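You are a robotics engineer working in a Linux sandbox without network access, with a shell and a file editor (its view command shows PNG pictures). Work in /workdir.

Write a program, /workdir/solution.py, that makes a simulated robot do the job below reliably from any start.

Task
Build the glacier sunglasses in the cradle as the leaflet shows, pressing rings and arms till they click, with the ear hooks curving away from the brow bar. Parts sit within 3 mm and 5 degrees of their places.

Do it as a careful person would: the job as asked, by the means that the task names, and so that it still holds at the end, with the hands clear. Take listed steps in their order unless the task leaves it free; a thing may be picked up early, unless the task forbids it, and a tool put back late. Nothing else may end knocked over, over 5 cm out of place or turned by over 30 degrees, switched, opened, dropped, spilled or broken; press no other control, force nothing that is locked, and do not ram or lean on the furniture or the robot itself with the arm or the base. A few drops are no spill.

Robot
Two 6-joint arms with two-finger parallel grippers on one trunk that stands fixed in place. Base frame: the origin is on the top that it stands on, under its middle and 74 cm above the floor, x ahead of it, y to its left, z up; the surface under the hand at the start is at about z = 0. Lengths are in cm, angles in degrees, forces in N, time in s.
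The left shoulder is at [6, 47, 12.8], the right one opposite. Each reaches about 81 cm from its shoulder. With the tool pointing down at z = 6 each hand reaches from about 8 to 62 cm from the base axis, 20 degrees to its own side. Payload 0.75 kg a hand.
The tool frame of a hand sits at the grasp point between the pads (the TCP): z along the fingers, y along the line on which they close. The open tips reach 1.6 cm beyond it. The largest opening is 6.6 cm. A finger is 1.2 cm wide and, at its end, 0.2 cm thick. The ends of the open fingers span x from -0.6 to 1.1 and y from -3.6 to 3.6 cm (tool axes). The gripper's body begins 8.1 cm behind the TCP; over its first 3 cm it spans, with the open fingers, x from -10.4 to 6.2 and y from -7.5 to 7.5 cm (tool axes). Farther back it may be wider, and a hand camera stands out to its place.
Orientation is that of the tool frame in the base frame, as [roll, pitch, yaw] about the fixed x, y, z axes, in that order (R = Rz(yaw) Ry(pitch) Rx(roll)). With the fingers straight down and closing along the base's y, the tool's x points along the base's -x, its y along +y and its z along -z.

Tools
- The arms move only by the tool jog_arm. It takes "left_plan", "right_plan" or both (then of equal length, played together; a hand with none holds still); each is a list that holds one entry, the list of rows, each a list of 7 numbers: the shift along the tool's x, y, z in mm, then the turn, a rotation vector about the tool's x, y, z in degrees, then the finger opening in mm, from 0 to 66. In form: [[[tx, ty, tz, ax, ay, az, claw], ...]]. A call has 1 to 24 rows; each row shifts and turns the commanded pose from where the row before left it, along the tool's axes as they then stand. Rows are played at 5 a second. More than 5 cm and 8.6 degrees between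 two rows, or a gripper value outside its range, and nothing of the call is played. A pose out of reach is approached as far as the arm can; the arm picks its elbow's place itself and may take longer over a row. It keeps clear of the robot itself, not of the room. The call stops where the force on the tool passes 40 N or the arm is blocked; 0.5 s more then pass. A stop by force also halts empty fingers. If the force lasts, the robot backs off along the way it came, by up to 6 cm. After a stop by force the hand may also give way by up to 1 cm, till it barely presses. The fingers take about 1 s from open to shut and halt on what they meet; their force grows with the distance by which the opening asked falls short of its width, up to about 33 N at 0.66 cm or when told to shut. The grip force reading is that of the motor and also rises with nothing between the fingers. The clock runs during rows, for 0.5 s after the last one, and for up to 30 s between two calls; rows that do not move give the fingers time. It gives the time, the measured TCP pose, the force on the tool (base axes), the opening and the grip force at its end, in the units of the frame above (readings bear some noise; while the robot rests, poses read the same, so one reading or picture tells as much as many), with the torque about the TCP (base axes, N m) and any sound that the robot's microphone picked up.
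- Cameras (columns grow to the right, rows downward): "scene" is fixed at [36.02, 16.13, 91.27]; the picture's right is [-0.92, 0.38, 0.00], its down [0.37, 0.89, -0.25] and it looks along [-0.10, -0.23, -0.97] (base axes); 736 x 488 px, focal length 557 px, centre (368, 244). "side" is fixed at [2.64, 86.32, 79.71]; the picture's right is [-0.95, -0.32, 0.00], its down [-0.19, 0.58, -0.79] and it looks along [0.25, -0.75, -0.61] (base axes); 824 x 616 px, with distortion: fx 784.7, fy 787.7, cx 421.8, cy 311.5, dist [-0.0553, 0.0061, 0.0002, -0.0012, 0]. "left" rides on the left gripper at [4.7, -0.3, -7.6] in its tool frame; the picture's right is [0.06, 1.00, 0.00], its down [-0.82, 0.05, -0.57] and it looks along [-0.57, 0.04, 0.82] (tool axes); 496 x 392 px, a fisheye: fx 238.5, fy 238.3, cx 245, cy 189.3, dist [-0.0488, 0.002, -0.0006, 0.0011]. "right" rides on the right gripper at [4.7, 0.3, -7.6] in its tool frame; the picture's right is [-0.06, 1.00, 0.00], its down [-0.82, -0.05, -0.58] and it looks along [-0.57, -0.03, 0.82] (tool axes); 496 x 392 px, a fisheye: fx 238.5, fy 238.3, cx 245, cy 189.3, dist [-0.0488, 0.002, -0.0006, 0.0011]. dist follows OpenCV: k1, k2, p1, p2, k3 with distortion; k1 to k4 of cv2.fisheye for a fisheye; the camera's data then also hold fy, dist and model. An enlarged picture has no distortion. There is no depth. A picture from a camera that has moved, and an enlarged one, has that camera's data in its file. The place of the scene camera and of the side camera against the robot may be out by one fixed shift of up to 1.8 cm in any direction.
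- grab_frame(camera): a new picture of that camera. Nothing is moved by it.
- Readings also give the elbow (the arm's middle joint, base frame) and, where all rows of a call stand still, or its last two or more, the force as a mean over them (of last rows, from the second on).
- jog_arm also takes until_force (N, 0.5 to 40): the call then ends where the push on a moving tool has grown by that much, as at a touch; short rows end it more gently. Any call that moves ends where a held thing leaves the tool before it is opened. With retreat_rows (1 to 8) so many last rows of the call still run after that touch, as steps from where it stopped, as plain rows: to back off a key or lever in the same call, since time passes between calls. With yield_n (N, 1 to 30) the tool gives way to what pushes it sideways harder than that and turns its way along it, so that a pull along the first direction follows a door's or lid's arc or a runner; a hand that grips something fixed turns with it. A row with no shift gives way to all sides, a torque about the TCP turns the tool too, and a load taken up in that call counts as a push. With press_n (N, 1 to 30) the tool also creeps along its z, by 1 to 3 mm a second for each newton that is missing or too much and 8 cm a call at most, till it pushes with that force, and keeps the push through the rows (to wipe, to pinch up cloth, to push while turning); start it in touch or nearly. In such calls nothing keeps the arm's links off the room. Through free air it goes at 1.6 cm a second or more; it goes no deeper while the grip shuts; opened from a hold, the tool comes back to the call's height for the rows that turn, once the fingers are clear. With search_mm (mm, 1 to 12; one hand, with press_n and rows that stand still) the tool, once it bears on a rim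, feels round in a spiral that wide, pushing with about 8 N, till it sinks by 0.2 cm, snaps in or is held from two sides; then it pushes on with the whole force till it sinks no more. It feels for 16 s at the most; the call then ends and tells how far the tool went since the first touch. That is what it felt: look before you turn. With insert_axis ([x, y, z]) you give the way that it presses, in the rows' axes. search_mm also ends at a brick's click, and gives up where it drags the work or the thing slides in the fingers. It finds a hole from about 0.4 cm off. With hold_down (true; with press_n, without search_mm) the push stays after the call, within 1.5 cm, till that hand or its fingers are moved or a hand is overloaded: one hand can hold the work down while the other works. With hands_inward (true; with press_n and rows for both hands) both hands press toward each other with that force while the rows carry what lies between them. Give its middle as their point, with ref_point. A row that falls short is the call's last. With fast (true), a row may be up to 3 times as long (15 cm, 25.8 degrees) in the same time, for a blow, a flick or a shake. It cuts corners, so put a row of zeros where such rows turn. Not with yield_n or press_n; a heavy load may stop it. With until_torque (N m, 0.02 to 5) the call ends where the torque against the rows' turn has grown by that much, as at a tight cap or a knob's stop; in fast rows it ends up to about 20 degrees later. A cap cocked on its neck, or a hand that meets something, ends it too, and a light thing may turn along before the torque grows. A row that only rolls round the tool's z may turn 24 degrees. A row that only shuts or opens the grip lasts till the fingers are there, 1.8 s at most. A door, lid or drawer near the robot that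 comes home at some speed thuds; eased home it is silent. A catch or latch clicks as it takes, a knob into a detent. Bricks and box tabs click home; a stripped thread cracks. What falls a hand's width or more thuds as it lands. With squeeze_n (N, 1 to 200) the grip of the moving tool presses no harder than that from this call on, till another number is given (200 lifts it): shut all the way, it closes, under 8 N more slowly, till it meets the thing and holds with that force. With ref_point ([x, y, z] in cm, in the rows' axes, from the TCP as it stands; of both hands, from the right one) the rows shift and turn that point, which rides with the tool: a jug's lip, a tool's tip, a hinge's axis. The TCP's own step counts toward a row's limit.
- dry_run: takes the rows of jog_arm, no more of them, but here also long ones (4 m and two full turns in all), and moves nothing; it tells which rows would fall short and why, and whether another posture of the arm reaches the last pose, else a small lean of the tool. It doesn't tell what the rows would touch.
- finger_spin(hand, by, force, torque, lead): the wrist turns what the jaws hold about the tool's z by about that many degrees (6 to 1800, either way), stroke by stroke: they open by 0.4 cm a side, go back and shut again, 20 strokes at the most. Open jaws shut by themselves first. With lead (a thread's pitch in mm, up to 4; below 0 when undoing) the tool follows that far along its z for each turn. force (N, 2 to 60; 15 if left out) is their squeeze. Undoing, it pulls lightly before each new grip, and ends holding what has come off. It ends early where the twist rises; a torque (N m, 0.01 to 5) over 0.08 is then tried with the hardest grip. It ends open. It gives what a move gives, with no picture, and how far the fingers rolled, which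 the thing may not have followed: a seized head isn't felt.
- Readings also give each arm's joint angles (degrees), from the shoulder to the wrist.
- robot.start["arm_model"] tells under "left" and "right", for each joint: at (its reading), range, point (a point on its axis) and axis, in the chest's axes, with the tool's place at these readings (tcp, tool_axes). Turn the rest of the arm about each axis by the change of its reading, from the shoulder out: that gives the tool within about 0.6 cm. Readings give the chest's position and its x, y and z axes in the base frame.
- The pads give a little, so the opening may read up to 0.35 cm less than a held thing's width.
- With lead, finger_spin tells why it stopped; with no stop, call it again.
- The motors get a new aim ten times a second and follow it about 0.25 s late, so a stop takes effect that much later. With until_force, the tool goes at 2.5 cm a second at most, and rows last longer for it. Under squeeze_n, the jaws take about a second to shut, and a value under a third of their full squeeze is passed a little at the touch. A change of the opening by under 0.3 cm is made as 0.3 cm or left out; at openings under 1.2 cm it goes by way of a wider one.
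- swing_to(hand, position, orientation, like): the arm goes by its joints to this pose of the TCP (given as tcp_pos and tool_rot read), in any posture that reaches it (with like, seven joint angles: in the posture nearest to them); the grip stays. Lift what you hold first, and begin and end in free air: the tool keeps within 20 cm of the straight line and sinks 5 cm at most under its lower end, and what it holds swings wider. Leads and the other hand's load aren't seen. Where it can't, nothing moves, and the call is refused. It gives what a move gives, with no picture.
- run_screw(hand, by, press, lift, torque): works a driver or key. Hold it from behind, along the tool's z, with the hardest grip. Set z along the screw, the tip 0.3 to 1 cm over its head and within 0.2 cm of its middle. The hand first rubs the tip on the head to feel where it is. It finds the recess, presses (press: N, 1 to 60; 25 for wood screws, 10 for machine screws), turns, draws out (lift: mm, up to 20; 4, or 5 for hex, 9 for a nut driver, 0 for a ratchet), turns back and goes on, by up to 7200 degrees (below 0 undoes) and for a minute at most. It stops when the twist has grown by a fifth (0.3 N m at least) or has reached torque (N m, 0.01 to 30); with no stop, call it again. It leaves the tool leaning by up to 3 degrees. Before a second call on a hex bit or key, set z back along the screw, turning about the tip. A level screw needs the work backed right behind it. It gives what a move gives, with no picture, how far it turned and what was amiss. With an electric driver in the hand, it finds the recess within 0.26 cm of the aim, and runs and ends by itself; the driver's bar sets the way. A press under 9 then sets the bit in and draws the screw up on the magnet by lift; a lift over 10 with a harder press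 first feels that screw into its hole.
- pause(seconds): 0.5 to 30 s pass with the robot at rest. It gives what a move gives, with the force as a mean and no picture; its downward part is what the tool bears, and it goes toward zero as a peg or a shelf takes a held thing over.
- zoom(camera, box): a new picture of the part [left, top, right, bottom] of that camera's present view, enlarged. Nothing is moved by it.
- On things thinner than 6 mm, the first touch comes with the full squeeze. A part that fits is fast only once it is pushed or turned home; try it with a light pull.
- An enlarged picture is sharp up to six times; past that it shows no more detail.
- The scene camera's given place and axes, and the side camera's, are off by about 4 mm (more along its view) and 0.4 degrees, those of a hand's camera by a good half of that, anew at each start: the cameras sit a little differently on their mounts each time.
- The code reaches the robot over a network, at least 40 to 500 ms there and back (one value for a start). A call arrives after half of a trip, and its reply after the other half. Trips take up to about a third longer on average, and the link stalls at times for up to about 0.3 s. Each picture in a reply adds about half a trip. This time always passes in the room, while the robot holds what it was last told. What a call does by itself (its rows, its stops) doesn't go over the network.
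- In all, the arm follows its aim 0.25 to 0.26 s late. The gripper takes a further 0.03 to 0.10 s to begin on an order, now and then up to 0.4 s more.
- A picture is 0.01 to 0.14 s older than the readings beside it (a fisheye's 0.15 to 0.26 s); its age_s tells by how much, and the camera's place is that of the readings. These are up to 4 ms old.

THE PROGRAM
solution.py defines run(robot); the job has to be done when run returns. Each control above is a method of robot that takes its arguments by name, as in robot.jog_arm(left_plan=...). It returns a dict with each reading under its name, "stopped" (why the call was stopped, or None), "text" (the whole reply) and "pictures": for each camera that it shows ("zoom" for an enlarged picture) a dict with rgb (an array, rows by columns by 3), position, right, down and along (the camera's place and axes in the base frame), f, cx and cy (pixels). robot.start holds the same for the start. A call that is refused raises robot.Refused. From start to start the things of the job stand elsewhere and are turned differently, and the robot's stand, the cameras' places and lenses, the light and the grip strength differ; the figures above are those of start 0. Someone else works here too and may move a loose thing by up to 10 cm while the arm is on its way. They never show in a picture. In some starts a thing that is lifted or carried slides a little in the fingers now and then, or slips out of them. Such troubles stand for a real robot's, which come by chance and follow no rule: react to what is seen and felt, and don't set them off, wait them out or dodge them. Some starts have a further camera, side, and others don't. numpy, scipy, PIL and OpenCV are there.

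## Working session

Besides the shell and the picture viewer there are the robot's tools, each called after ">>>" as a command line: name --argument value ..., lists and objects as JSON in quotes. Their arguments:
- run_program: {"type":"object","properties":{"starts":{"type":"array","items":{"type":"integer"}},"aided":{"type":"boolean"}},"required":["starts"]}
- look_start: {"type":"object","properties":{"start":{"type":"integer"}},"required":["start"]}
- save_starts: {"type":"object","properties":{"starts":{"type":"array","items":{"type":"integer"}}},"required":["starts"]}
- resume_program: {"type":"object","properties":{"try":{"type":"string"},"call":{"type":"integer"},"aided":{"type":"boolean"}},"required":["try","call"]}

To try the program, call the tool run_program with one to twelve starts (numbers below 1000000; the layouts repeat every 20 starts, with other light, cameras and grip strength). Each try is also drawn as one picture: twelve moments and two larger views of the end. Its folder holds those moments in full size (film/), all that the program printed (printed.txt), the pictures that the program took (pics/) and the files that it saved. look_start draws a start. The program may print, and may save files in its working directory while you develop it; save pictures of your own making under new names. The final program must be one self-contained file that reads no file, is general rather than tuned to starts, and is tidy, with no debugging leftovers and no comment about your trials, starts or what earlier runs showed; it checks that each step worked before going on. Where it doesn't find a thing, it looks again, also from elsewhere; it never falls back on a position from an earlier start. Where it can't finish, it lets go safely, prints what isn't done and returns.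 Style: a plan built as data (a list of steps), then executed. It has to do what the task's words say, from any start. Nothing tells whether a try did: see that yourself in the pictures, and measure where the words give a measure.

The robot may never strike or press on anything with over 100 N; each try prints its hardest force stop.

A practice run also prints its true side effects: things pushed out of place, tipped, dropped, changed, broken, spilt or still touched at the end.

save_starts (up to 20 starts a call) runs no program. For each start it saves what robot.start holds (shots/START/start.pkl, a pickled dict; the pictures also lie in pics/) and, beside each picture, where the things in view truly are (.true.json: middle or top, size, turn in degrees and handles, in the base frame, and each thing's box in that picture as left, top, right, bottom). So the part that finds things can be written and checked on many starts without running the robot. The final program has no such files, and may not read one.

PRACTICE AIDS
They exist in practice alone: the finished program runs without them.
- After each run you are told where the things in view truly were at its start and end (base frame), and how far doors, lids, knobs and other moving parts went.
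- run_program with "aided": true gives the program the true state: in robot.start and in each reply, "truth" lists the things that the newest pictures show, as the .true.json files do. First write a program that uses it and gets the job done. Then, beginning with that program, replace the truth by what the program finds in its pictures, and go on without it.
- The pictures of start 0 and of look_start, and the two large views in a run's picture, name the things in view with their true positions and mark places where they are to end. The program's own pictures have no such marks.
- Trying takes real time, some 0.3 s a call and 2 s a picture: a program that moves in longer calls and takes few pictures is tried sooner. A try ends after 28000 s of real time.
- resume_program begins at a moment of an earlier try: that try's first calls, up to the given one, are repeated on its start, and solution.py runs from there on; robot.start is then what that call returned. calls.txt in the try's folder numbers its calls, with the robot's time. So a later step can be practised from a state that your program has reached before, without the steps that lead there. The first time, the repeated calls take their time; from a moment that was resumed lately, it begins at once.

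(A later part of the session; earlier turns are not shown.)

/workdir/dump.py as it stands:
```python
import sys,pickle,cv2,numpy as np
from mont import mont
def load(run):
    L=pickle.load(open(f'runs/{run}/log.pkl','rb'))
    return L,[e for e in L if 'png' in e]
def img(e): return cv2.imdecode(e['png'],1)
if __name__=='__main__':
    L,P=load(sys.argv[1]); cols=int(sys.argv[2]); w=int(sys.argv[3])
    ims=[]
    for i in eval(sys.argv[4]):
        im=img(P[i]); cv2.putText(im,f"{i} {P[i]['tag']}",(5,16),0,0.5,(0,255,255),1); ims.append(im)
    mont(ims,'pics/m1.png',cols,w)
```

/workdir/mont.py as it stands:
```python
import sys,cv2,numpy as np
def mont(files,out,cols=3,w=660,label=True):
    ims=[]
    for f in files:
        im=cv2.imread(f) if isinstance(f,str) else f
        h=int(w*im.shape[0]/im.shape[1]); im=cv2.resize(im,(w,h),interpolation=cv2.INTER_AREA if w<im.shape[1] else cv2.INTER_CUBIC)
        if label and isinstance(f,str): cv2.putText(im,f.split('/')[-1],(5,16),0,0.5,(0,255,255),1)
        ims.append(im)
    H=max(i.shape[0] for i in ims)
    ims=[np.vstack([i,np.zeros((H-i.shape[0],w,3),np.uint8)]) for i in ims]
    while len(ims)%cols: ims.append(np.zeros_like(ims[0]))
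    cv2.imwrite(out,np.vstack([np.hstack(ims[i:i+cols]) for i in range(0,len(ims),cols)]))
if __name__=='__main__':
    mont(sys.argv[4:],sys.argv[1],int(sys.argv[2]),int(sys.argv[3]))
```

View /workdir/pics/m1.png

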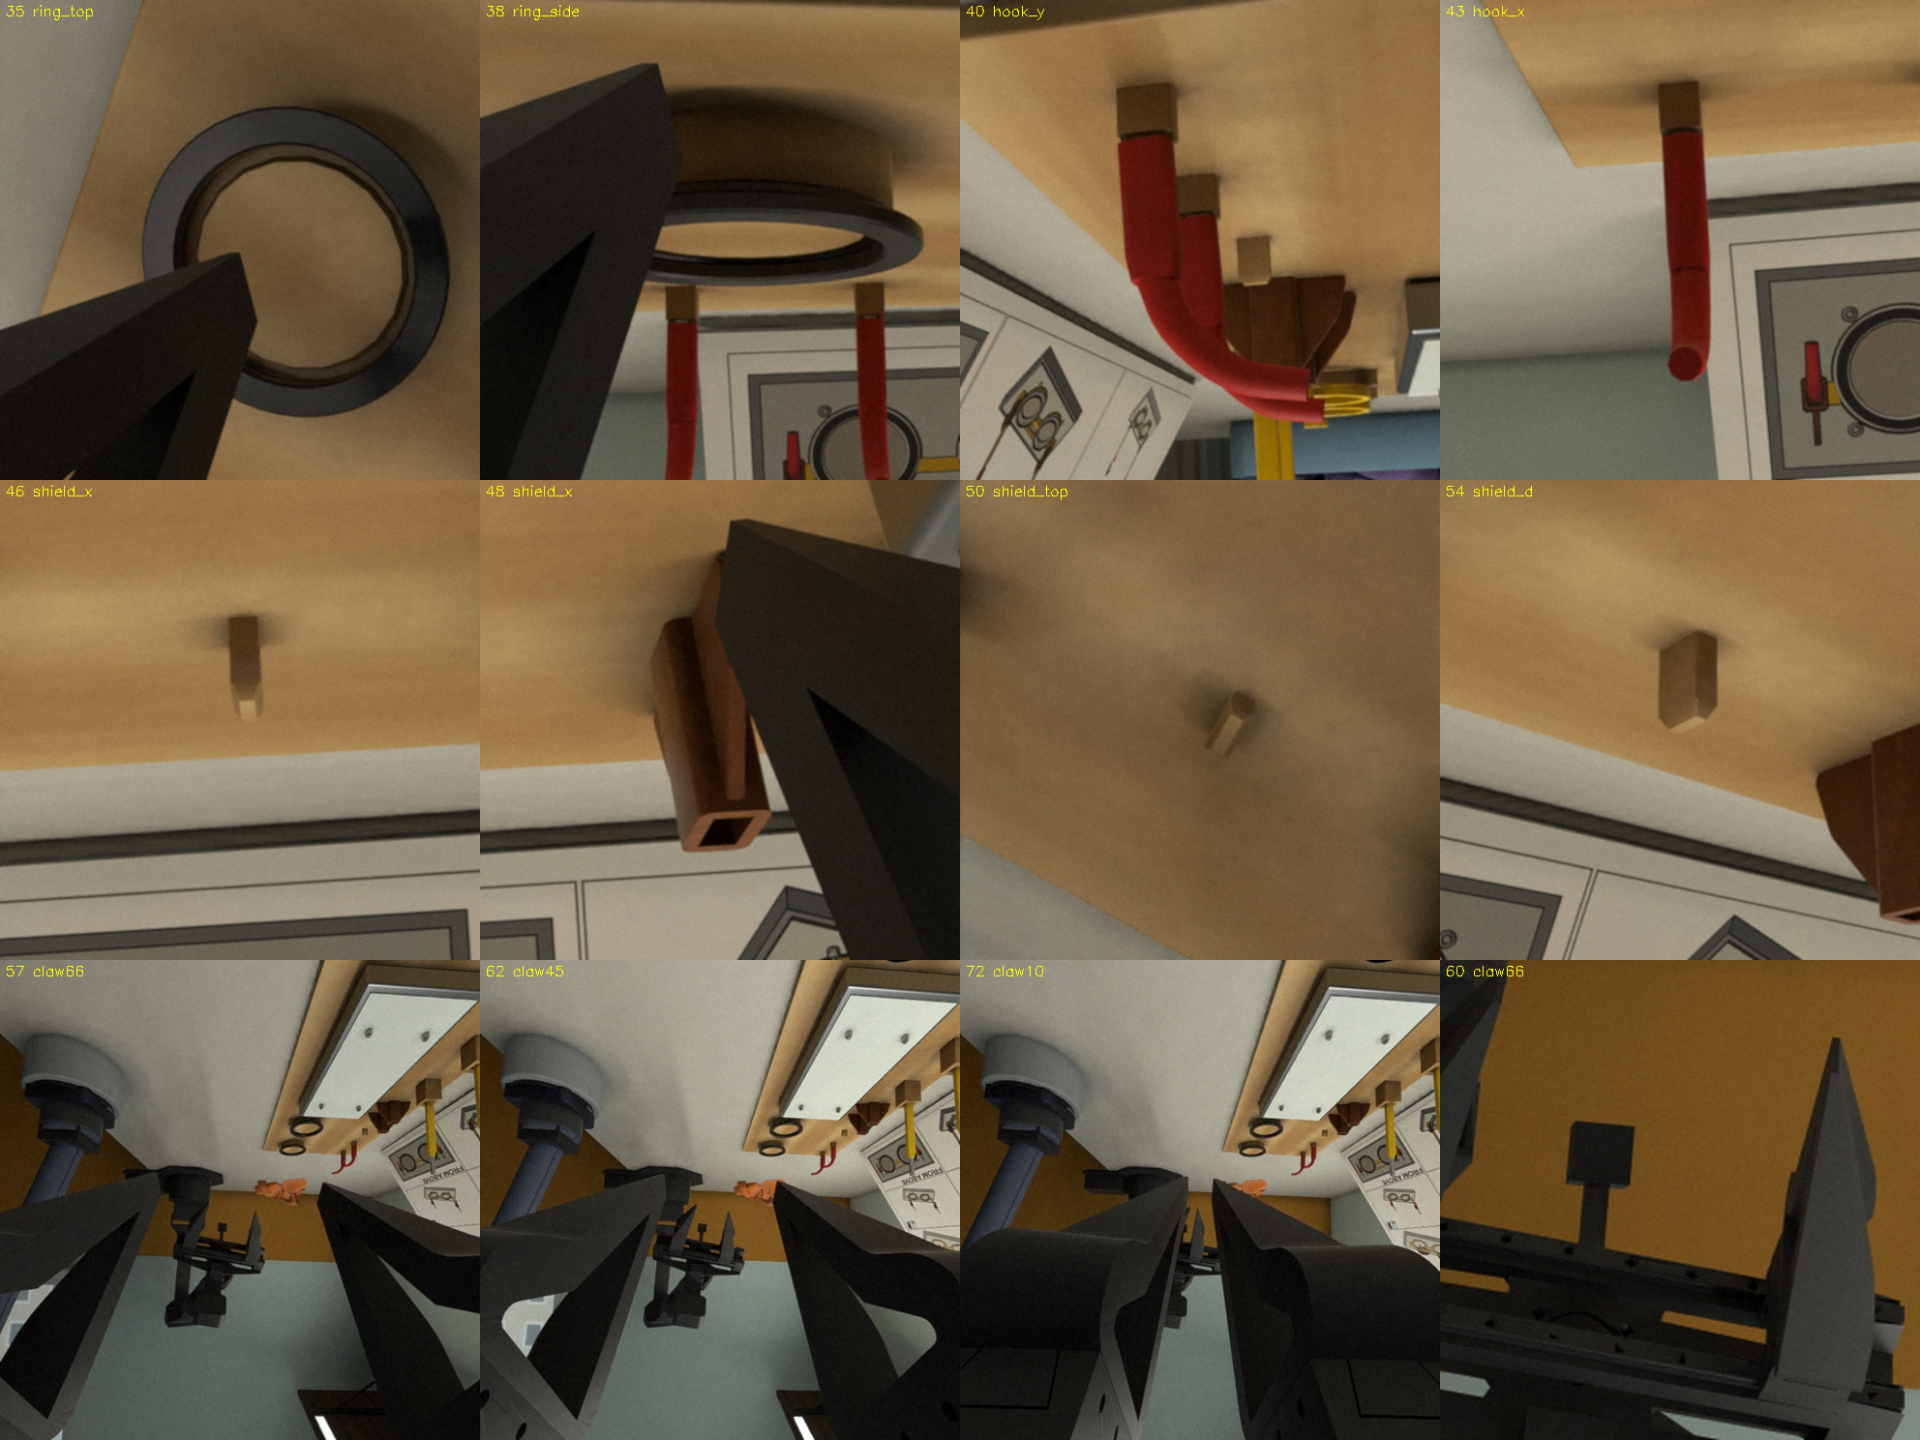

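```bash
cd /workdir; cat > src/a_geometry.py <<'EOF'
import itertools
from dataclasses import dataclass, field

import cv2
import numpy as np
from scipy.spatial import ConvexHull
from scipy.spatial.transform import Rotation

# ---------------------------------------------------------------------------
# Poses (4 x 4 matrices; lengths in cm)
# ---------------------------------------------------------------------------

X, Y, Z = np.eye(3)


def pose(p=(0, 0, 0), R=None):
    T = np.eye(4)
    T[:3, 3] = p
    if R is not None:
        T[:3, :3] = R
    return T


def inv(T):
    return pose(-T[:3, :3].T @ T[:3, 3], T[:3, :3].T)


def apply(T, P):
    return np.asarray(P, float) @ T[:3, :3].T + T[:3, 3]


def rot(v):
    return Rotation.from_rotvec(v).as_matrix()


def rotvec(R):
    return Rotation.from_matrix(R).as_rotvec()


def turn(axis, degrees):
    return rot(np.radians(degrees) * np.asarray(axis, float))


def twist(d):
    """The pose that shifts by d[:3] and turns by the rotation vector d[3:]."""
    return pose(d[:3], rot(d[3:]))


def untwist(T):
    return np.r_[T[:3, 3], rotvec(T[:3, :3])]


def shifted(T, d):
    return pose(d) @ T


def unit(v):
    v = np.asarray(v, float)
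    return v / np.maximum(np.linalg.norm(v, axis=-1, keepdims=True), 1e-12)


def nearest_rotation(M):
    u, _, v = np.linalg.svd(M)
    return u @ v


def angle_between(a, b):
    return np.degrees(np.arccos(np.clip(unit(a) @ unit(b), -1, 1)))


def gap(A, B):
    """Distance (cm) and angle (degrees) between two poses."""
    d = untwist(inv(A) @ B)
    return np.linalg.norm(d[:3]), np.degrees(np.linalg.norm(d[3:]))


def blend(A, B, s):
    return pose(A[:3, 3] + s * (B[:3, 3] - A[:3, 3]),
                rot(s * rotvec(B[:3, :3] @ A[:3, :3].T)) @ A[:3, :3])


def tool_axes(yaw, tilt=0.0):
    """Fingers down, then leaning by tilt toward the compass direction yaw."""
    return turn(Z, yaw) @ turn(Y, -tilt) @ np.diag([-1.0, 1.0, -1.0])


# ---------------------------------------------------------------------------
# Shapes: unions of convex pieces
# ---------------------------------------------------------------------------

class Shape:
    """A rigid shape made of convex pieces, each given as (corner points, material)."""

    def __init__(self, pieces):
        self.corners = np.vstack([v for v, _ in pieces])
        self.material = np.array([MATERIALS.index(m) for _, m in pieces])
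        self.centre = np.array([(v.min(0) + v.max(0)) / 2 for v, _ in pieces])
        self.radius = np.array([np.linalg.norm(v - c, axis=1).max()
                                for (v, _), c in zip(pieces, self.centre)])
        planes, edges, normals, first = [], [], [], 0
        for k, (v, _) in enumerate(pieces):
            hull = ConvexHull(v)
            eq = hull.equations
            planes.append(eq[np.unique(eq.round(5) + 0.0, axis=0, return_index=True)[1]])
            for i, (face, neighbours) in enumerate(zip(hull.simplices, hull.neighbors)):
                for n, j in enumerate(neighbours):
                    if j > i and eq[i, :3] @ eq[j, :3] < 0.99995:
                        edges.append([*(np.delete(face, n) + first), k])
                        normals.append([eq[i, :3], eq[j, :3]])
            first += len(v)
        most = max(map(len, planes))
        self.planes = np.array([np.resize(p, (most, 4)) for p in planes])
        self.edges, self.normals = np.array(edges), np.array(normals)

    def cast(self, eye, rays):
        """Distance to the first hit of each ray, and the piece that is hit."""
        to = self.centre - eye
        along = rays @ to.T
        near = (to ** 2).sum(1) - along ** 2 < self.radius ** 2
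        ray, piece = np.nonzero(near & (along > -self.radius))
        planes = self.planes[piece]
        slope = np.einsum('nkj,nj->nk', planes[..., :3], rays[ray])
        slope[np.abs(slope) < 1e-12] = 1e-12
        t = -(planes[..., :3] @ eye + planes[..., 3]) / slope
        enter = np.where(slope < 0, t, -np.inf).max(1, initial=-np.inf)
        hit = (enter < np.where(slope > 0, t, np.inf).min(1, initial=np.inf)) & (enter > 0)
        order = np.flatnonzero(hit)[np.argsort(-enter[hit])]
        depth, which = np.full(len(rays), np.inf), np.zeros(len(rays), int)
        depth[ray[order]], which[ray[order]] = enter[order], piece[order]
        return depth, which

    def distance(self, P, within=3.0):
        """Rough distance of each point from the shape, negative inside, at most within."""
        far = np.linalg.norm(P[:, None] - self.centre, axis=2) - self.radius
        point, piece = np.nonzero(far < within)
        planes = self.planes[piece]
        d = (np.einsum('nkj,nj->nk', planes[..., :3], P[point]) + planes[..., 3])
        out = np.full(len(P), within)
        np.minimum.at(out, point, np.maximum(d.max(1, initial=-np.inf), far[point, piece]))
        return out

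    def outline(self, eye):
        """Edges that part a face turned toward the eye from one turned away."""
        facing = np.einsum('nkj,nj->nk', self.normals, eye - self.corners[self.edges[:, 0]]) > 0
        return self.edges[facing[:, 0] != facing[:, 1]]


def section(z, wide_x, wide_y, corner=0.0, at=(0, 0)):
    """A level rectangle, with rounded corners if a corner radius is given."""
    arc = [(0, 0)] if corner == 0 else [(0, 1), (0.293, 0.293), (1, 0)]
    return np.array([(at[0] + sx * (wide_x / 2 - a * corner), at[1] + sy * (wide_y / 2 - b * corner), z)
                     for sx in (-1, 1) for sy in (-1, 1) for a, b in arc])


def box(z0, z1, wide_x, wide_y, corner=0.0, at=(0, 0)):
    return np.vstack([section(z, wide_x, wide_y, corner, at) for z in (z0, z1)])


def circle(z, radius, at=(0, 0), n=40):
    a = np.arange(n) * 2 * np.pi / n
    radius *= 1 + (np.pi / n) ** 2 / 3
    return np.c_[at[0] + radius * np.cos(a), at[1] + radius * np.sin(a), np.full(n, z)]


def disc(z0, z1, radius, at=(0, 0), n=40):
    return np.vstack([circle(z, radius, at, n) for z in (z0, z1)])


def tube(z0, z1, inner, outer, at=(0, 0), n=36):
    rims = np.array([circle(z, r, at, n) for z in (z0, z1) for r in (inner, outer)])
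    return [np.vstack([rims[:, i - 1], rims[:, i]]) for i in range(n)]


def of(material, *pieces):
    return [(np.asarray(p, float), material) for p in pieces]
EOF
cat > src/c_vision.py <<'EOF'
# ---------------------------------------------------------------------------
# Seeing: fit the outlines of the shapes to the edges in the pictures
# ---------------------------------------------------------------------------

@dataclass(eq=False)
class Body:
    """A shape at a pose, which is given in the frame of its parent if it has one."""
    name: str
    shape: Shape = None
    local: np.ndarray = field(default_factory=pose)
    parent: 'Body' = None
    matched: bool = True

    @property
    def T(self):
        return self.local if self.parent is None else self.parent.T @ self.local

    def put(self, T, parent=None):
        self.parent = parent
        self.local = T if parent is None else inv(parent.T) @ T

    def lineage(self):
        return [self] + ([] if self.parent is None else self.parent.lineage())


class Shot:
    """A picture, taken by a camera that is a Body (x right, y down, z ahead)."""

    def __init__(self, picture, camera):
        self.camera = camera
        self.rgb = picture['rgb'].astype(np.float32)
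        self.size = np.array(self.rgb.shape[1::-1])
        self.f = np.array([picture['f'], picture.get('fy', picture['f'])])
        self.centre = np.array([picture['cx'], picture['cy']]) - 0.5
        self.fisheye = picture['dist'] if picture.get('model') == 'fisheye' else None

    def bend(self, a):
        return a * np.polyval([*self.fisheye[::-1], 1], a * a)

    def project(self, P):
        """Pixels of points that are given in the camera's frame."""
        if self.fisheye is None:
            return self.centre + self.f * P[..., :2] / np.maximum(P[..., 2:], 1e-3)
        r = np.maximum(np.linalg.norm(P[..., :2], axis=-1, keepdims=True), 1e-9)
        return self.centre + self.f * P[..., :2] / r * self.bend(np.minimum(np.arctan2(r, P[..., 2:]), 1.5))

    def rays(self, uv):
        """Unit rays of pixels, in the camera's frame."""
        xy = (uv - self.centre) / self.f
        if self.fisheye is None:
            return unit(np.concatenate([xy, np.ones_like(xy[..., :1])], axis=-1))
        table = np.linspace(0, 1.5, 300)
        a = np.interp(np.linalg.norm(xy, axis=-1, keepdims=True), self.bend(table), table)
        return np.concatenate([unit(xy) * np.sin(a), np.cos(a)], axis=-1)

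    def pixels(self, P):
        return self.project(apply(inv(self.camera.T), P))

    def shows(self, uv, margin=3):
        inside = ((uv > margin) & (uv < self.size - 1 - margin)).all(-1)
        if self.fisheye is not None:
            inside &= np.linalg.norm(uv - self.centre, axis=-1) < self.size[0] / 2 - 5 - margin
        return inside

    def colours(self, uv):
        uv = uv.astype(np.float32)
        return cv2.remap(self.rgb, uv[..., 0], uv[..., 1], cv2.INTER_LINEAR, borderMode=cv2.BORDER_REPLICATE)

    def cast(self, bodies, uv):
        """What the pixels should show: distance, number of the body, and material."""
        rays, C = self.rays(uv), self.camera.T
        depth, number = np.full(len(uv), np.inf), np.full(len(uv), -1)
        material = np.full(len(uv), MATERIALS.index('room'))
        for k, body in enumerate(bodies):
            V = inv(body.T) @ C
            d, piece = body.shape.cast(V[:3, 3], rays @ V[:3, :3].T)
            nearer = d < depth
            depth[nearer], number[nearer] = d[nearer], k
            material[nearer] = body.shape.material[piece[nearer]]
        return depth, number, material


def edge_weights():
    """For each pair of materials, weights on log colour that make their step about 1."""
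    logs = np.log(np.array([COLOURS[m] for m in MATERIALS]) + DARK)
    shade = np.array([SHADE.get(m, 0.3) for m in MATERIALS])
    weights = np.zeros((len(logs), len(logs), 3))
    for a, b in itertools.permutations(range(len(logs)), 2):
        step = logs[a] - logs[b]
        w = np.linalg.solve(0.012 * np.eye(3) + shade[a] ** 2 + shade[b] ** 2, step)
        if w @ step > 2.0:
            weights[a, b] = w / (w @ step)
    return weights


def outline_samples(shot, body, bodies, spacing):
    """Points on the visible outline of a body, with the colour step expected across each."""
    shape, V = body.shape, inv(shot.camera.T) @ body.T
    edges = shape.outline(inv(V)[:3, 3])
    A, B = (apply(V, shape.corners[edges[:, i]]) for i in (0, 1))
    sweep = np.arccos(np.clip((unit(A) * unit(B)).sum(1), -1, 1))
    wanted = np.minimum(sweep * shot.f[0] / spacing, 400)
    count = np.diff(np.floor(np.cumsum(np.r_[0.5, wanted]))).astype(int)
    e = np.repeat(np.arange(len(edges)), count)
    s = (np.arange(len(e)) - np.repeat(np.cumsum(count) - count, count) + 0.5) / count[e]
    P = A[e] + s[:, None] * (B - A)[e]
    uv = shot.project(P)
    keep = shot.shows(uv, 5) & (P[:, 2] > 0.5)
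    e, s, P, uv = e[keep], s[keep], P[keep], uv[keep]
    along = unit(shot.project(P + 0.01 * unit(B - A)[e]) - uv)
    normal = np.c_[along[:, 1], -along[:, 0]]
    inward = shot.project(P + 0.01 * unit(apply(V, shape.centre[edges[e, 2]]) - P)) - uv
    normal *= np.where((normal * inward).sum(1) > 0, -1, 1)[:, None]
    probes = uv + np.array([-2.0, -0.1, 0.1, 2.5])[:, None, None] * normal
    depth, number, material = (a.reshape(4, -1) for a in shot.cast(bodies, probes.reshape(-1, 2)))
    weights = EDGE_WEIGHTS[material[1], material[2]]
    keep = ((number[1] == bodies.index(body)) & (depth[1] > np.linalg.norm(P, axis=1) - 0.6)
            & (material[1] == shape.material[edges[e, 2]]) & (material[0] == material[1])
            & (material[2] == material[3]) & weights.any(1))
    return dict(P=apply(inv(V), P[keep]), normal=normal[keep], weights=weights[keep],
                edge=edges[e[keep]], s=s[keep], pair=material[1:3, keep].T)


def find_edges(shot, uv, normal, weights, reach):
    """Offset (px) along each normal of the best matching edge within reach; nan where none is."""
    n = int(np.ceil(reach.max())) + 4
    t = np.arange(-n, n + 1)
    along = np.c_[-normal[:, 1], normal[:, 0]]
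    line = uv[:, None] + t[:, None] * normal[:, None]
    colour = sum(shot.colours(line + k * along[:, None]) for k in (-2, -1, 0, 1, 2)) / 5
    level = np.einsum('ntc,nc->nt', np.log(colour + DARK), weights)
    step = (level[:, :-4] + level[:, 1:-3] - level[:, 3:-1] - level[:, 4:]) / 2
    t = t[2:-2]
    peak = np.zeros(step.shape, bool)
    peak[:, 1:-1] = (step[:, 1:-1] >= step[:, :-2]) & (step[:, 1:-1] > step[:, 2:]) & (step[:, 1:-1] > 0.2)
    peak &= (np.abs(t) <= reach[:, None] + 0.5) & shot.shows(line[:, 2:-2])
    score = np.where(peak, np.minimum(step, 0.8) * np.exp(-0.7 * (t / reach[:, None]) ** 2), 0)
    best = np.clip(score.argmax(1), 2, len(t) - 3)
    window = colour[np.arange(len(uv))[:, None], best[:, None] + np.arange(-2, 7).clip(-1, 5)[1:-1]]
    rise = np.diff(window, axis=1)
    rise = np.maximum(np.einsum('ntc,nc->nt', rise, window[:, -2] - window[:, 1]), 0) ** 2
    offset = t[best] + (rise @ (np.arange(6) - 2.5)) / np.maximum(rise.sum(1), 1e-9)
    return np.where(score.max(1) > 0, offset, np.nan)


@dataclass(eq=False)
class Freedom:
    """How a body may differ from its pose so far: spreads along and about the axes of a frame."""
    body: Body
    shift: object
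    turn: object
    frame: np.ndarray = None

    def __post_init__(self):
        self.sigma = np.r_[np.broadcast_to(self.shift, 3), np.radians(np.broadcast_to(self.turn, 3))]
        self.pivot = pose() if self.frame is None else inv(self.body.T) @ self.frame
        self.prior = self.body.local

    def set(self, d):
        self.body.local = self.prior @ self.pivot @ twist(d) @ inv(self.pivot)

    def motion(self, P):
        """How the points P move with each of the six unknowns."""
        F = self.body.T @ self.pivot
        axes = np.broadcast_to(F[:3, :3].T, (len(P), 3, 3))
        return np.concatenate([axes, np.cross(axes, (P - F[:3, 3])[:, None])], axis=1)


def residual_rows(shot, body, samples, freedoms):
    """Pixels of the samples and the change of their offsets with the unknowns and with place."""
    P = apply(body.T, samples['P'])
    uv = shot.pixels(P)
    slope = np.einsum('knj,nj->nk', shot.pixels(P + 1e-3 * np.eye(3)[:, None]) - uv, samples['normal']) * 1e3
    J = np.zeros((len(P), 6 * len(freedoms)))
    for k, freedom in enumerate(freedoms):
        sign = (freedom.body in body.lineage()) - (freedom.body in shot.camera.lineage())
        if sign:
            J[:, 6 * k:6 * k + 6] = sign * np.einsum('nkj,nj->nk', freedom.motion(P), slope)
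    return uv, J, slope


@dataclass
class Fit:
    """The outcome of a fit: for each body the samples that were looked for and that were found."""
    sought: dict
    found: dict
    spread: dict
    detail: list

    def share(self, body):
        return self.found.get(body, 0) / max(self.sought.get(body, 0), 1)

    def sees(self, body, share=0.6, least=15):
        return self.found.get(body, 0) >= least and self.share(body) >= share


def fit(shots, bodies, freedoms, rounds=7, spacing=9):
    """Move the free bodies and cameras till the outlines lie on the edges in the pictures."""
    sigma = np.concatenate([f.sigma for f in freedoms])
    prior = np.diag(sigma ** -2.0)
    d, doubt = np.zeros(len(sigma)), np.diag(sigma ** 2)
    for stage in range(rounds):
        if stage in (0, 2, rounds - 2):
            groups = [(shot, body, outline_samples(shot, body, bodies, spacing))
                      for shot in shots for body in bodies if body.matched]
            groups = [g for g in groups if len(g[2]['P'])]
        targets = []
        for shot, body, samples in groups:
            uv, J, slope = residual_rows(shot, body, samples, freedoms)
            floor = np.hypot(0.45, MODEL_ERROR * np.linalg.norm(slope, axis=1))
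            reach = np.clip(2.5 * np.sqrt(((J @ doubt) * J).sum(1)), 2 + 2 * floor, 70)
            offset = find_edges(shot, uv, samples['normal'], samples['weights'], reach)
            targets.append(((uv * samples['normal']).sum(1) + offset, floor, reach))
        for narrow in (0.5, 0.2, 0.08):
            H, g, detail = prior.copy(), -prior @ d, []
            for (shot, body, samples), (target, floor, reach) in zip(groups, targets):
                uv, J, _ = residual_rows(shot, body, samples, freedoms)
                miss = np.nan_to_num(target - (uv * samples['normal']).sum(1), nan=1e3)
                scale = np.maximum(floor, narrow * reach)
                w = (1 + (miss / scale / 2) ** 2) ** -2 / scale ** 2 / 4
                H += J.T @ (w[:, None] * J)
                g += J.T @ (w * miss)
                detail.append((shot, body, samples, uv, miss, floor))
            d = d + np.linalg.solve(H, g)
            for k, freedom in enumerate(freedoms):
                freedom.set(d[6 * k:6 * k + 6])
        doubt = 0.25 * doubt + np.linalg.inv(H)
    sought, found = {}, {}
    for _, body, _, _, miss, floor in detail:
        sought[body] = sought.get(body, 0) + len(miss)
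        found[body] = found.get(body, 0) + int((np.abs(miss) < 2.5 * floor).sum())
    spread = np.sqrt(np.diag(np.linalg.inv(H))).reshape(-1, 6)
    return Fit(sought, found, {f.body: s for f, s in zip(freedoms, spread)}, detail)
EOF
python3 - <<'EOF'
from dump import *
L,P=load('006_start9')
def rgb(i,x,y,s=390):
    im=img(P[i]); k=496/s; return im[int(y*k)-2:int(y*k)+3,int(x*k)-2:int(x*k)+3].reshape(-1,3).mean(0)[::-1].round()
print('table',rgb(1,100,50),'wood',rgb(1,270,60),rgb(1,250,300),'mat',rgb(1,200,200),'lens',rgb(1,335,100),'rim',rgb(3,300,95))
print('yellow',rgb(13,200,68),rgb(16,215,215),rgb(27,210,80),'tip',rgb(27,205,250),rgb(31,228,250),'leaflet',rgb(31,100,100))
print('ring',rgb(35,430,200,480),rgb(35,300,120,480),'red',rgb(40,185,200,480),rgb(40,300,375,480),'brown',rgb(48,200,200,480),rgb(48,275,340,480),rgb(54,450,320,480),'finger',rgb(35,100,350,480),'holder',rgb(32,210,150),rgb(32,170,280),'wood',rgb(32,100,40))
EOF
```

```text
table [130. 128. 114.] wood [140. 114.  76.] [159. 151. 132.] mat [175. 179. 166.] lens [3. 2. 1.] rim [114.  92.  64.]
yellow [156. 126.  33.] [95. 66. 10.] [155. 123.   9.] tip [42. 42. 38.] [37. 36. 33.] leaflet [184. 177. 160.]
ring [26. 22. 17.] [47. 45. 43.] red [90. 20. 13.] [88. 19. 13.] brown [47. 24.  8.] [112.  73.  48.] [59. 32. 12.] finger [20. 17. 11.] holder [70. 48. 21.] [131. 102.  63.] wood [160. 125.  78.]
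```

```bash
cd /workdir; python3 - <<'EOF'
from dump import *
L,P=load('006_start9')
ims=[]
for i in (56,61,66,76):
    im=img(P[i]); im=(255*(im/255.)**0.55).astype(np.uint8); im=cv2.resize(im[110:392,0:300],None,fx=3,fy=3,interpolation=cv2.INTER_CUBIC)
    for x in range(0,300,20): cv2.line(im,(x*3+1,0),(x*3+1,im.shape[0]),(0,200,200) if x%100==0 else (0,90,90),1); cv2.putText(im,str(x),(x*3+2,12),0,.4,(0,0,255))
    for y in range(120,392,20): cv2.line(im,(0,(y-110)*3+1),(900,(y-110)*3+1),(0,200,200) if y%100==0 else (0,90,90),1); cv2.putText(im,str(y),(2,(y-110)*3),0,.4,(0,0,255))
    print(P[i]['r']['left_grip_width'])
    ims.append(im)
mont(ims,'pics/m1.png',2,900)
EOF
```

```text
6.6
4.5
2.5
0.0
```

View /workdir/pics/m1.png

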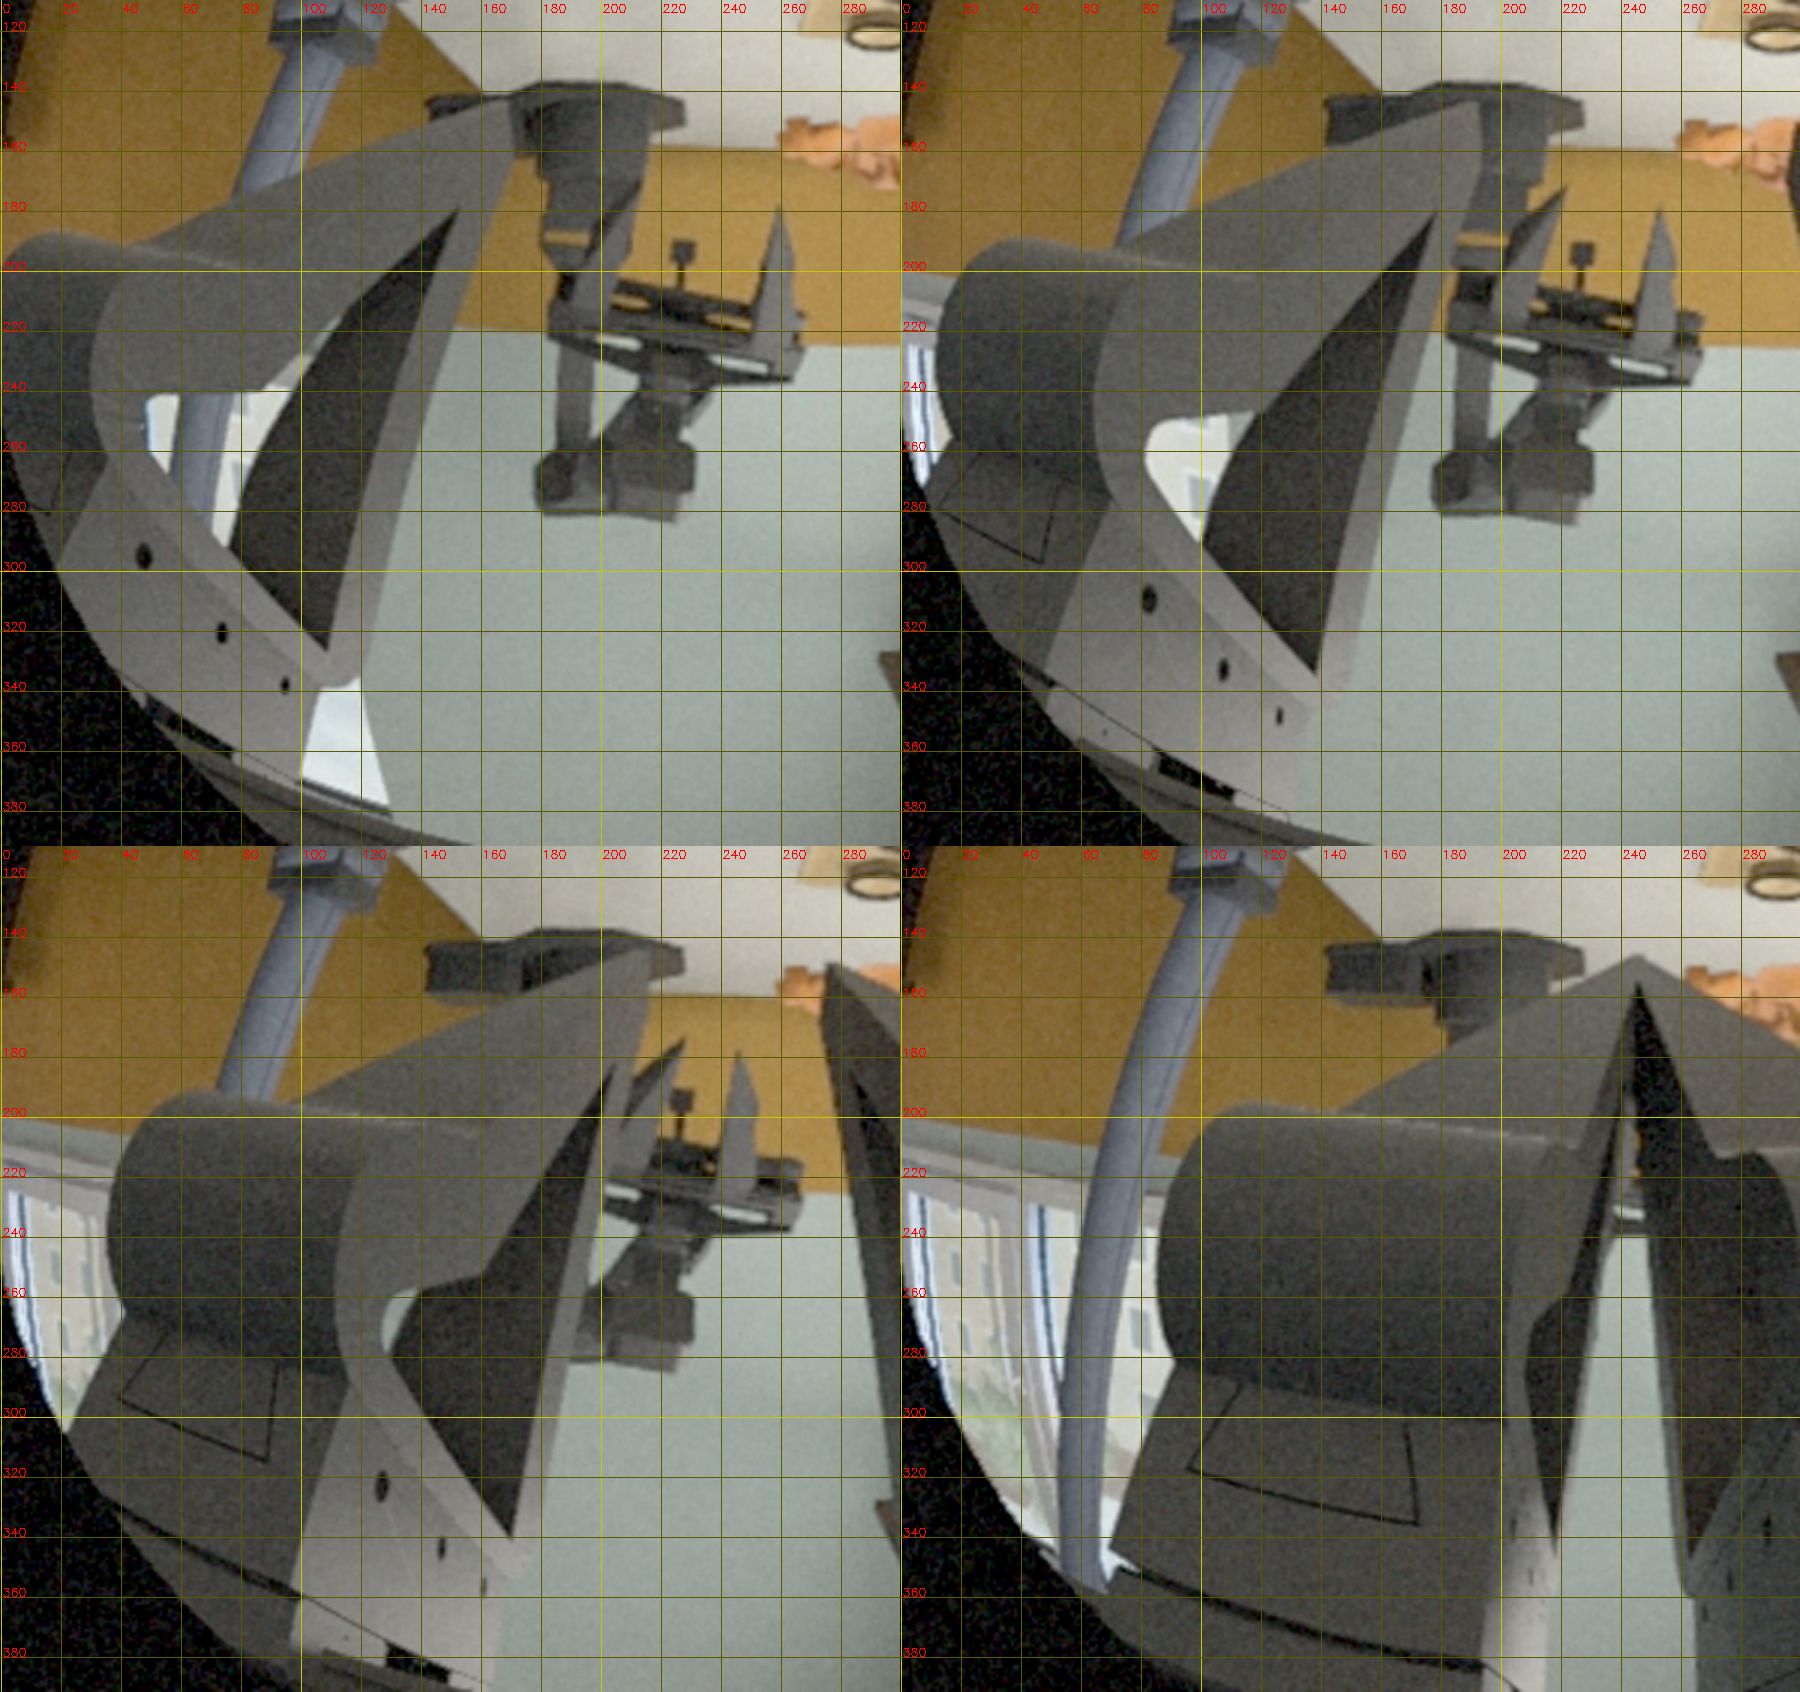

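```bash
cd /workdir; cat > dev.py <<'EOF'
import glob,os,pickle
exec(''.join(open(f).read()+'\n' for f in sorted(glob.glob('/workdir/src/[a-z]_*.py'))))
from mont import mont
def load(run):
    L=pickle.load(open(f'runs/{run}/log.pkl','rb'))
    return L,[e for e in L if 'png' in e]
def img(e): return cv2.imdecode(e['png'],1)
def pic(e): return dict(e['pic'],rgb=img(e)[:,:,::-1])
def campose(p): return pose(p['position'],nearest_rotation(np.array([p['right'],p['down'],p['along']]).T))
def eul(r): return Rotation.from_euler('xyz',r,degrees=True).as_matrix()
def rd(r,h): return pose(r[h+'_tcp_pos'],eul(r[h+'_tool_rot']))
def overlay(shot,F=None,k=1,bodies=None):
    im=np.ascontiguousarray(shot.rgb[:,:,::-1]).astype(np.uint8)
    im=cv2.resize(im,None,fx=k,fy=k,interpolation=cv2.INTER_CUBIC) if k!=1 else im
    pt=lambda a:(int(((a[0]+.5)*k-.5)*16),int(((a[1]+.5)*k-.5)*16))
    if F:
        for s,b,sm,uv,miss,floor in F.detail:
            if s is shot:
                uv=shot.pixels(apply(b.T,sm['P']))
                for a,m,fl,n in zip(uv,miss,floor,sm['normal']):
                    cv2.circle(im,pt(a),20,(0,255,0) if abs(m)<2.5*fl else (255,0,255) if abs(m)<500 else (0,0,255),-1,cv2.LINE_AA,4)
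    for b in bodies or []:
        V=inv(shot.camera.T)@b.T; e=b.shape.outline(inv(V)[:3,3])
        for i,j,_ in e:
            Q=apply(V,np.linspace(b.shape.corners[i],b.shape.corners[j],8))
            if (Q[:,2]>.3).all(): cv2.polylines(im,[np.clip([pt(a) for a in shot.project(Q)],-1e6,1e6).astype(np.int32)],False,(255,255,0),1,cv2.LINE_AA,4)
    return im
np.set_printoptions(precision=3,suppress=True,linewidth=160)
EOF
python3 - <<'EOF'
from dev import *
L,P=load('006_start9')
for h,i in (('left',56),('right',58)):
    M=inv(rd(P[i]['r'],h))@campose(P[i]['pic']); print(h,M)
M=inv(rd(P[56]['r'],'left'))@campose(P[56]['pic'])
sh=Shot(pic(P[56]),Body('c'))
W=[6.6,4.5,2.5,0]
pts={'tip+':[(170,142),(192,143),(215,144),(245,146)],'tip-':[(172,160),(194,162),(216,163),None],'back-':[(120,336),(149,346),(177,352),(217,358)],
'apex':[(153,180),(178,181),(204,182),(240,185)],'holebot':[(109,327),(138,336),(170,342),(218,348)],'bumptop':[(18,187),(38,189),(65,192),(113,195)],
'junc':[(45,192),(72,192),(95,196),(143,197)],'base_in':[(35,262),(70,274),(116,287),(202,301)],'base_out':[None,(17,256),(41,265),(91,282)],'screw1':[(47.5,295),(82.5,309),(127,323),(204,342)],'screw3':[(95,338),(126,348),(161,358),None],'notch':[(87,200),(122,202),(160,206),(225,210)]}
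for k,v in pts.items():
    A=np.zeros((3,3));b=np.zeros(3)
    for w,p in zip(W,v):
        if p is None: continue
        d=M[:3,:3]@sh.rays(np.array([p],float))[0]; o=M[:3,3]+[0,w/2,0]; Q=np.eye(3)-np.outer(d,d); A+=Q;b+=Q@o
    print(k,np.linalg.solve(A,b))
EOF
```

```text
left [[ 0.06  -0.816 -0.574  4.781]
 [ 0.998  0.05   0.033 -0.298]
 [ 0.002 -0.575  0.818 -7.617]
 [ 0.     0.     0.     1.   ]]
right [[-0.061 -0.817 -0.574  4.567]
 [ 0.998 -0.05  -0.035  0.339]
 [ 0.    -0.575  0.818 -7.482]
 [ 0.     0.     0.     1.   ]]
tip+ [ 0.55  -0.051  1.632]
tip- [-0.371 -0.023  1.649]
back- [-2.819 -0.687 -5.802]
apex [-0.026 -0.207 -0.499]
holebot [-1.737 -0.654 -5.803]
bumptop [ 2.384 -2.533 -4.615]
junc [ 1.701 -2.35  -3.797]
base_in [ 1.857 -0.719 -6.122]
base_out [ 1.798 -2.539 -6.121]
screw1 [ 1.13  -0.72  -6.441]
screw3 [-1.416 -0.801 -6.389]
notch [ 1.715 -0.542 -4.009]
```

```bash
cd /workdir; cat > src/b_shapes.py <<'EOF'
COLOURS = {'room': (0, 0, 0), 'table': (135, 133, 122), 'wood': (150, 115, 72), 'mat': (180, 184, 172),
           'steel': (75, 75, 73), 'yellow': (150, 118, 14), 'glass': (8, 8, 8), 'grey': (42, 41, 40),
           'brown': (62, 32, 14), 'red': (100, 20, 14), 'finger': (26, 24, 21), 'paper': (175, 168, 155)}
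COLOURS['room'] = COLOURS['table']
SHADE = {'steel': 0.4, 'mat': 0.15, 'glass': 0.4, 'room': 0.5, 'paper': 0.2, 'table': 0.25}
MATERIALS = list(COLOURS)
DARK = 12.0
MODEL_ERROR = 0.012
EOF
cat > models_p.py <<'EOF'
from dev import *
D0=dict(cz=2.6,cb=0.15,mx=8.2,my=17.2,mz=2.63,px=2.4,py=5.4,pr=0.25,ptr=0.13,pz=3.0,ptz=3.2,
 bx0=-7.5,bx1=12.5,by=27,bz=0.6,hx=9.7,hwx=1.9,hwy=1.4,hz=3.0,lpr=1.5,rpr=2.2,rpz=1.6,
 fy=3.55,fo=2.72,fi=2.37,fl=2.1,flo=2.65,flz=0.15,fz=0.55,brx=0.8,brw=0.7,brz0=0.1,brz=0.5,bwx=2.2,bww=0.3,bwz0=0.1,bwz=0.5,sx=1.2,sy=7.0,swx=1.5,swy=1.05,sz0=0.05,sz=1.2,sr=0.17,lx=1.2,lw=0.7,lz=0.5,
 lr=2.3,lt=0.2, ro=2.63,ri=2.05,rz0=0.28,rz=0.5,rs=2.3,
 awx=0.9,awy=0.4,az1=8.5,az2=9.3,twx=0.46,twy=0.26,az3=11.35,
 swx_=1.4,swy_=0.9,sh=3.0,wt=0.2,wl=2.25,wz0=0.3,wz1=1.4,wz2=2.8,
 kwx=0.9,kwy=0.7,kz=2.2,kr=0.3,kr2=0.26,kR=2.0,kz0=2.25,kend=0.25,
 t0=-0.45,t1=0.6,tz=1.6,tt=0.15,ty=0.0,f1=1.72,f1y=2.38,f0=-2.82,f0y=0.69)
def pieces(name,D):
    d=type('d',(),D)
    if name=='board':
        return (of('wood',box(0,d.bz,d.bx1-d.bx0,2*d.by,at=((d.bx0+d.bx1)/2,0)),
                   *[box(0.6,d.hz,d.hwx,d.hwy,0.1,(d.hx,y+0.1*0)) for y in (-3,3)],
                   *[disc(0.6,d.rpz,d.rpr,(-2,y),20) for y in (-13.5,-22.5)],
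                   *[box(0.6,1.4,0.8,0.6,at=(9.0,y)) for y in (-20,-24.5)],*[box(0.6,1.9,0.8,0.35,at=(8.5,y)) for y in (-10,-15)],
                   *[box(0.6,1.5,6.6,0.7,at=(8.5,y)) for y in (13,20)],box(0.6,1.5,0.7,7,at=(9.5,16.5)))
            +of('steel',*[disc(0.6,1.8,d.lpr,(-2,y),20) for y in (12.5,21.5)],
                np.vstack([section(0.6,9,18,d.cb),section(d.cz-d.cb,9,18,d.cb),section(d.cz-.293*d.cb,9-.586*d.cb,18-.586*d.cb,d.cb*.7),section(d.cz,9-2*d.cb,18-2*d.cb)]),
                *[np.vstack([disc(2.6,d.pz,d.pr,(a*d.px,b*d.py),12),circle(d.ptz,d.ptr,(a*d.px,b*d.py),12)]) for a in(-1,1) for b in (-1,1)])
            +of('mat',box(2.5,d.mz,d.mx,d.my)))
    if name=='table': return of('table',box(-1,0,70,140,at=(2,0)))
    if name=='frame':
        out=[]
        for s in (-1,1):
            out+=tube(d.flz,d.fz,d.fi,d.fo,(0,s*d.fy))+tube(0,d.flz,d.fl,d.flo,(0,s*d.fy))
            out+=[box(d.sz0,d.sz,d.swx,d.swy,d.sr,(d.sx,s*d.sy)),box(0.1,d.lz,d.lw,0.7,at=(d.lx,s*6.25))]
        out+=[box(d.brz0,d.brz,d.brw,2.3,at=(d.brx,0)),box(d.bwz0,d.bwz,d.bww,4.2,at=(d.bwx,0))]
        return of('yellow',*out)
    if name=='lens': return of('glass',disc(0,d.lt,d.lr,n=48))
    if name=='ring': return of('grey',*tube(d.rz0,d.rz,d.ri,d.ro),*tube(0,d.rz0,d.ri+.02,d.rs))
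    if name=='arm':
        return (of('yellow',np.vstack([box(0,d.az1,d.awx,d.awy,0.08),section(d.az2,d.twx+.03,d.twy+.03,0.06)]))
                +of('steel',np.vstack([box(d.az2,d.az3,d.twx,d.twy,0.05),section(11.5,d.twx-.2,d.twy-.17)])))
    if name=='shield':
        return of('brown',box(0,d.sh,d.swx_,d.swy_,0.17),np.array([(s*x,y,z) for s in(-1,1) for y in(-d.wt/2,d.wt/2) for x,z in((d.wl,d.wz0),(d.wl,d.wz1),(0.7,d.wz2))]))
    if name=='hook':
        rings=[]
        for k,a in enumerate(np.linspace(0,90,7)):
            rings.append(circle(0,d.kr+(d.kr2-d.kr)*k/6,n=10)@turn(Y,-a).T+[-d.kR+d.kR*np.cos(np.radians(a)),0,d.kz0+d.kR*np.sin(np.radians(a))])
        rings[0]=rings[0]-[0,0,.1]; rings[-1]=rings[-1]-[d.kend,0,0]
        return of('red',box(0,d.kz,d.kwx,d.kwy,0.17),*[np.vstack(p) for p in zip(rings,rings[1:])])
    if name in('finger+','finger-'):
        s=1 if name[-1]=='+' else -1
        wedge=[(x,y,d.tz) for x in(d.t0,d.t1) for y in(d.ty,d.tt)]+[(d.f1,.52,-3.9),(d.f1,d.f1y,-3.9),(d.f0,d.f0y,-5.8),(d.f0,2.54,-5.8),(1.6,.69,-5.8),(1.6,2.54,-5.8)]
        bump=[(x,y,z) for x,z in((1.6,-3.9),(2.35,-4.45),(2.6,-5.1),(2.4,-5.7),(1.8,-6.15),(0,-5)) for y in(.6,2.56)]
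        return of('finger',*[np.array(p)*[1,s,1] for p in(wedge,bump,box(-8.1,-5.7,4.7,1.9,at=(-.48,1.62)))])
    if name=='palm': return of('finger',box(-11,-8.1,5,15,at=(-.5,0)))
EOF
cat > calib.py <<'EOF'
from models_p import *
import json
def world(D,layout):
    S={n:Shape(pieces(n,D)) for n in('board','table','frame','lens','ring','arm','shield','hook','finger+','finger-','palm')}
    B=[Body('table',S['table'],matched=False),Body('board',S['board'])]
    for n,T in layout: B.append(Body(n,S[n],T.copy()))
    return S,B
LAY9=[('frame',pose((8.5,16.5,1.5))),('lens',pose((-2,12.5,1.8))),('lens',pose((-2,21.5,1.8))),('ring',pose((-2,-13.5,1.6))),('ring',pose((-2,-22.5,1.6))),
 ('arm',pose((9.7,3,.6))),('arm',pose((9.7,-3,.6))),('hook',pose((9,-20,1.45))),('hook',pose((9,-24.5,1.45))),('shield',pose((8.5,-10,.6))),('shield',pose((8.2,-7.2,.6),turn(Z,8)))]
def hand(S,e,origin):
    h=e['cam']; C=campose(e['pic']); tool=Body('tool',None,shifted(rd(e['r'],h),-origin),matched=False)
    cam=Body('cam',None,inv(rd(e['r'],h))@C,tool); w=e['r'][h+'_grip_width']
    fing=[Body(n,S[n],pose((0,s*w/2,0)),tool,matched=False) for n,s in(('finger+',1),('finger-',-1))]+[Body('palm',S['palm'],pose(),tool,matched=False)]
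    return tool,cam,fing
if __name__=='__main__':
    import time
    L,P=load('006_start9'); S,B=world(D0,LAY9); ims=[]; out={}
    groups={}
    for i,e in enumerate(P[:56]): groups.setdefault(e['tag'],[]).append(e)
    for tag,es in groups.items():
        tool,cam,fing=hand(S,es[0],np.array([33,4.7,0])); T0=tool.T
        sh=Shot(pic(es[0]),cam); t=time.time()
        F=fit([sh],B+fing,[Freedom(tool,.4,2.5)],rounds=9)
        d=untwist(inv(T0)@tool.T); print(tag,d[:3],np.degrees(d[3:]),'%.2f'%(sum(F.found.values())/sum(F.sought.values())),sum(F.found.values()),'%.2fs'%(time.time()-t))
        ims.append(overlay(sh,F)); out[tag]=tool.T
    pickle.dump(out,open('poses9.pkl','wb'))
    mont(ims,'pics/m1.png',4,496)
EOF
echo "EDGE_WEIGHTS = edge_weights()" >> src/c_vision.py; python3 calib.py
```

```text
cradle_top [ 0.184 -0.128 -0.132] [ 0.131  0.284 -0.409] 0.63 164 0.15s
cradle_side [ 0.279 -0.064  0.266] [ 0.465 -0.621  0.275] 0.82 137 0.14s
frame_top [ 0.186 -0.045  0.115] [-0.063  0.424 -0.265] 0.73 166 0.11s
frame_sock [ 0.232 -0.029 -0.021] [-0.156  0.43  -0.288] 0.71 149 0.11s
frame_side [ 0.358 -0.222 -0.047] [ 0.194 -0.392  0.138] 0.58 86 0.12s
frame_end [ 0.331 -0.061  0.087] [ 0.079  0.405 -0.086] 0.75 94 0.15s
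lens_side [ 0.33  -0.064  0.132] [ 0.446  0.71  -0.007] 0.60 76 0.13s
arm_y [ 0.328 -0.114 -0.015] [-0.289  0.272 -0.194] 0.68 130 0.13s
arm_x [ 0.129 -0.212 -0.156] [ 0.374  0.669 -0.057] 0.62 158 0.14s
ring_top [ 0.214 -0.225 -0.206] [ 0.474 -0.459  0.039] 0.68 125 0.14s
ring_side [ 0.214  0.086 -0.307] [ 0.238 -0.323  0.075] 0.73 117 0.15s
hook_y [ 0.406 -0.02  -0.365] [-0.274  0.395 -0.172] 0.74 79 0.15s
hook_x [ 0.148 -0.08  -0.242] [-0.165 -0.732 -0.01 ] 0.78 133 0.12s
shield_x [ 0.164 -0.105 -0.228] [ 0.076 -0.834 -0.048] 0.74 138 0.12s
shield_top [ 0.231 -0.202 -0.276] [ 0.503 -0.43   0.206] 0.71 120 0.12s
shield_d [ 0.262 -0.09  -0.247] [ 0.445 -0.414 -0.215] 0.71 101 0.14s
```

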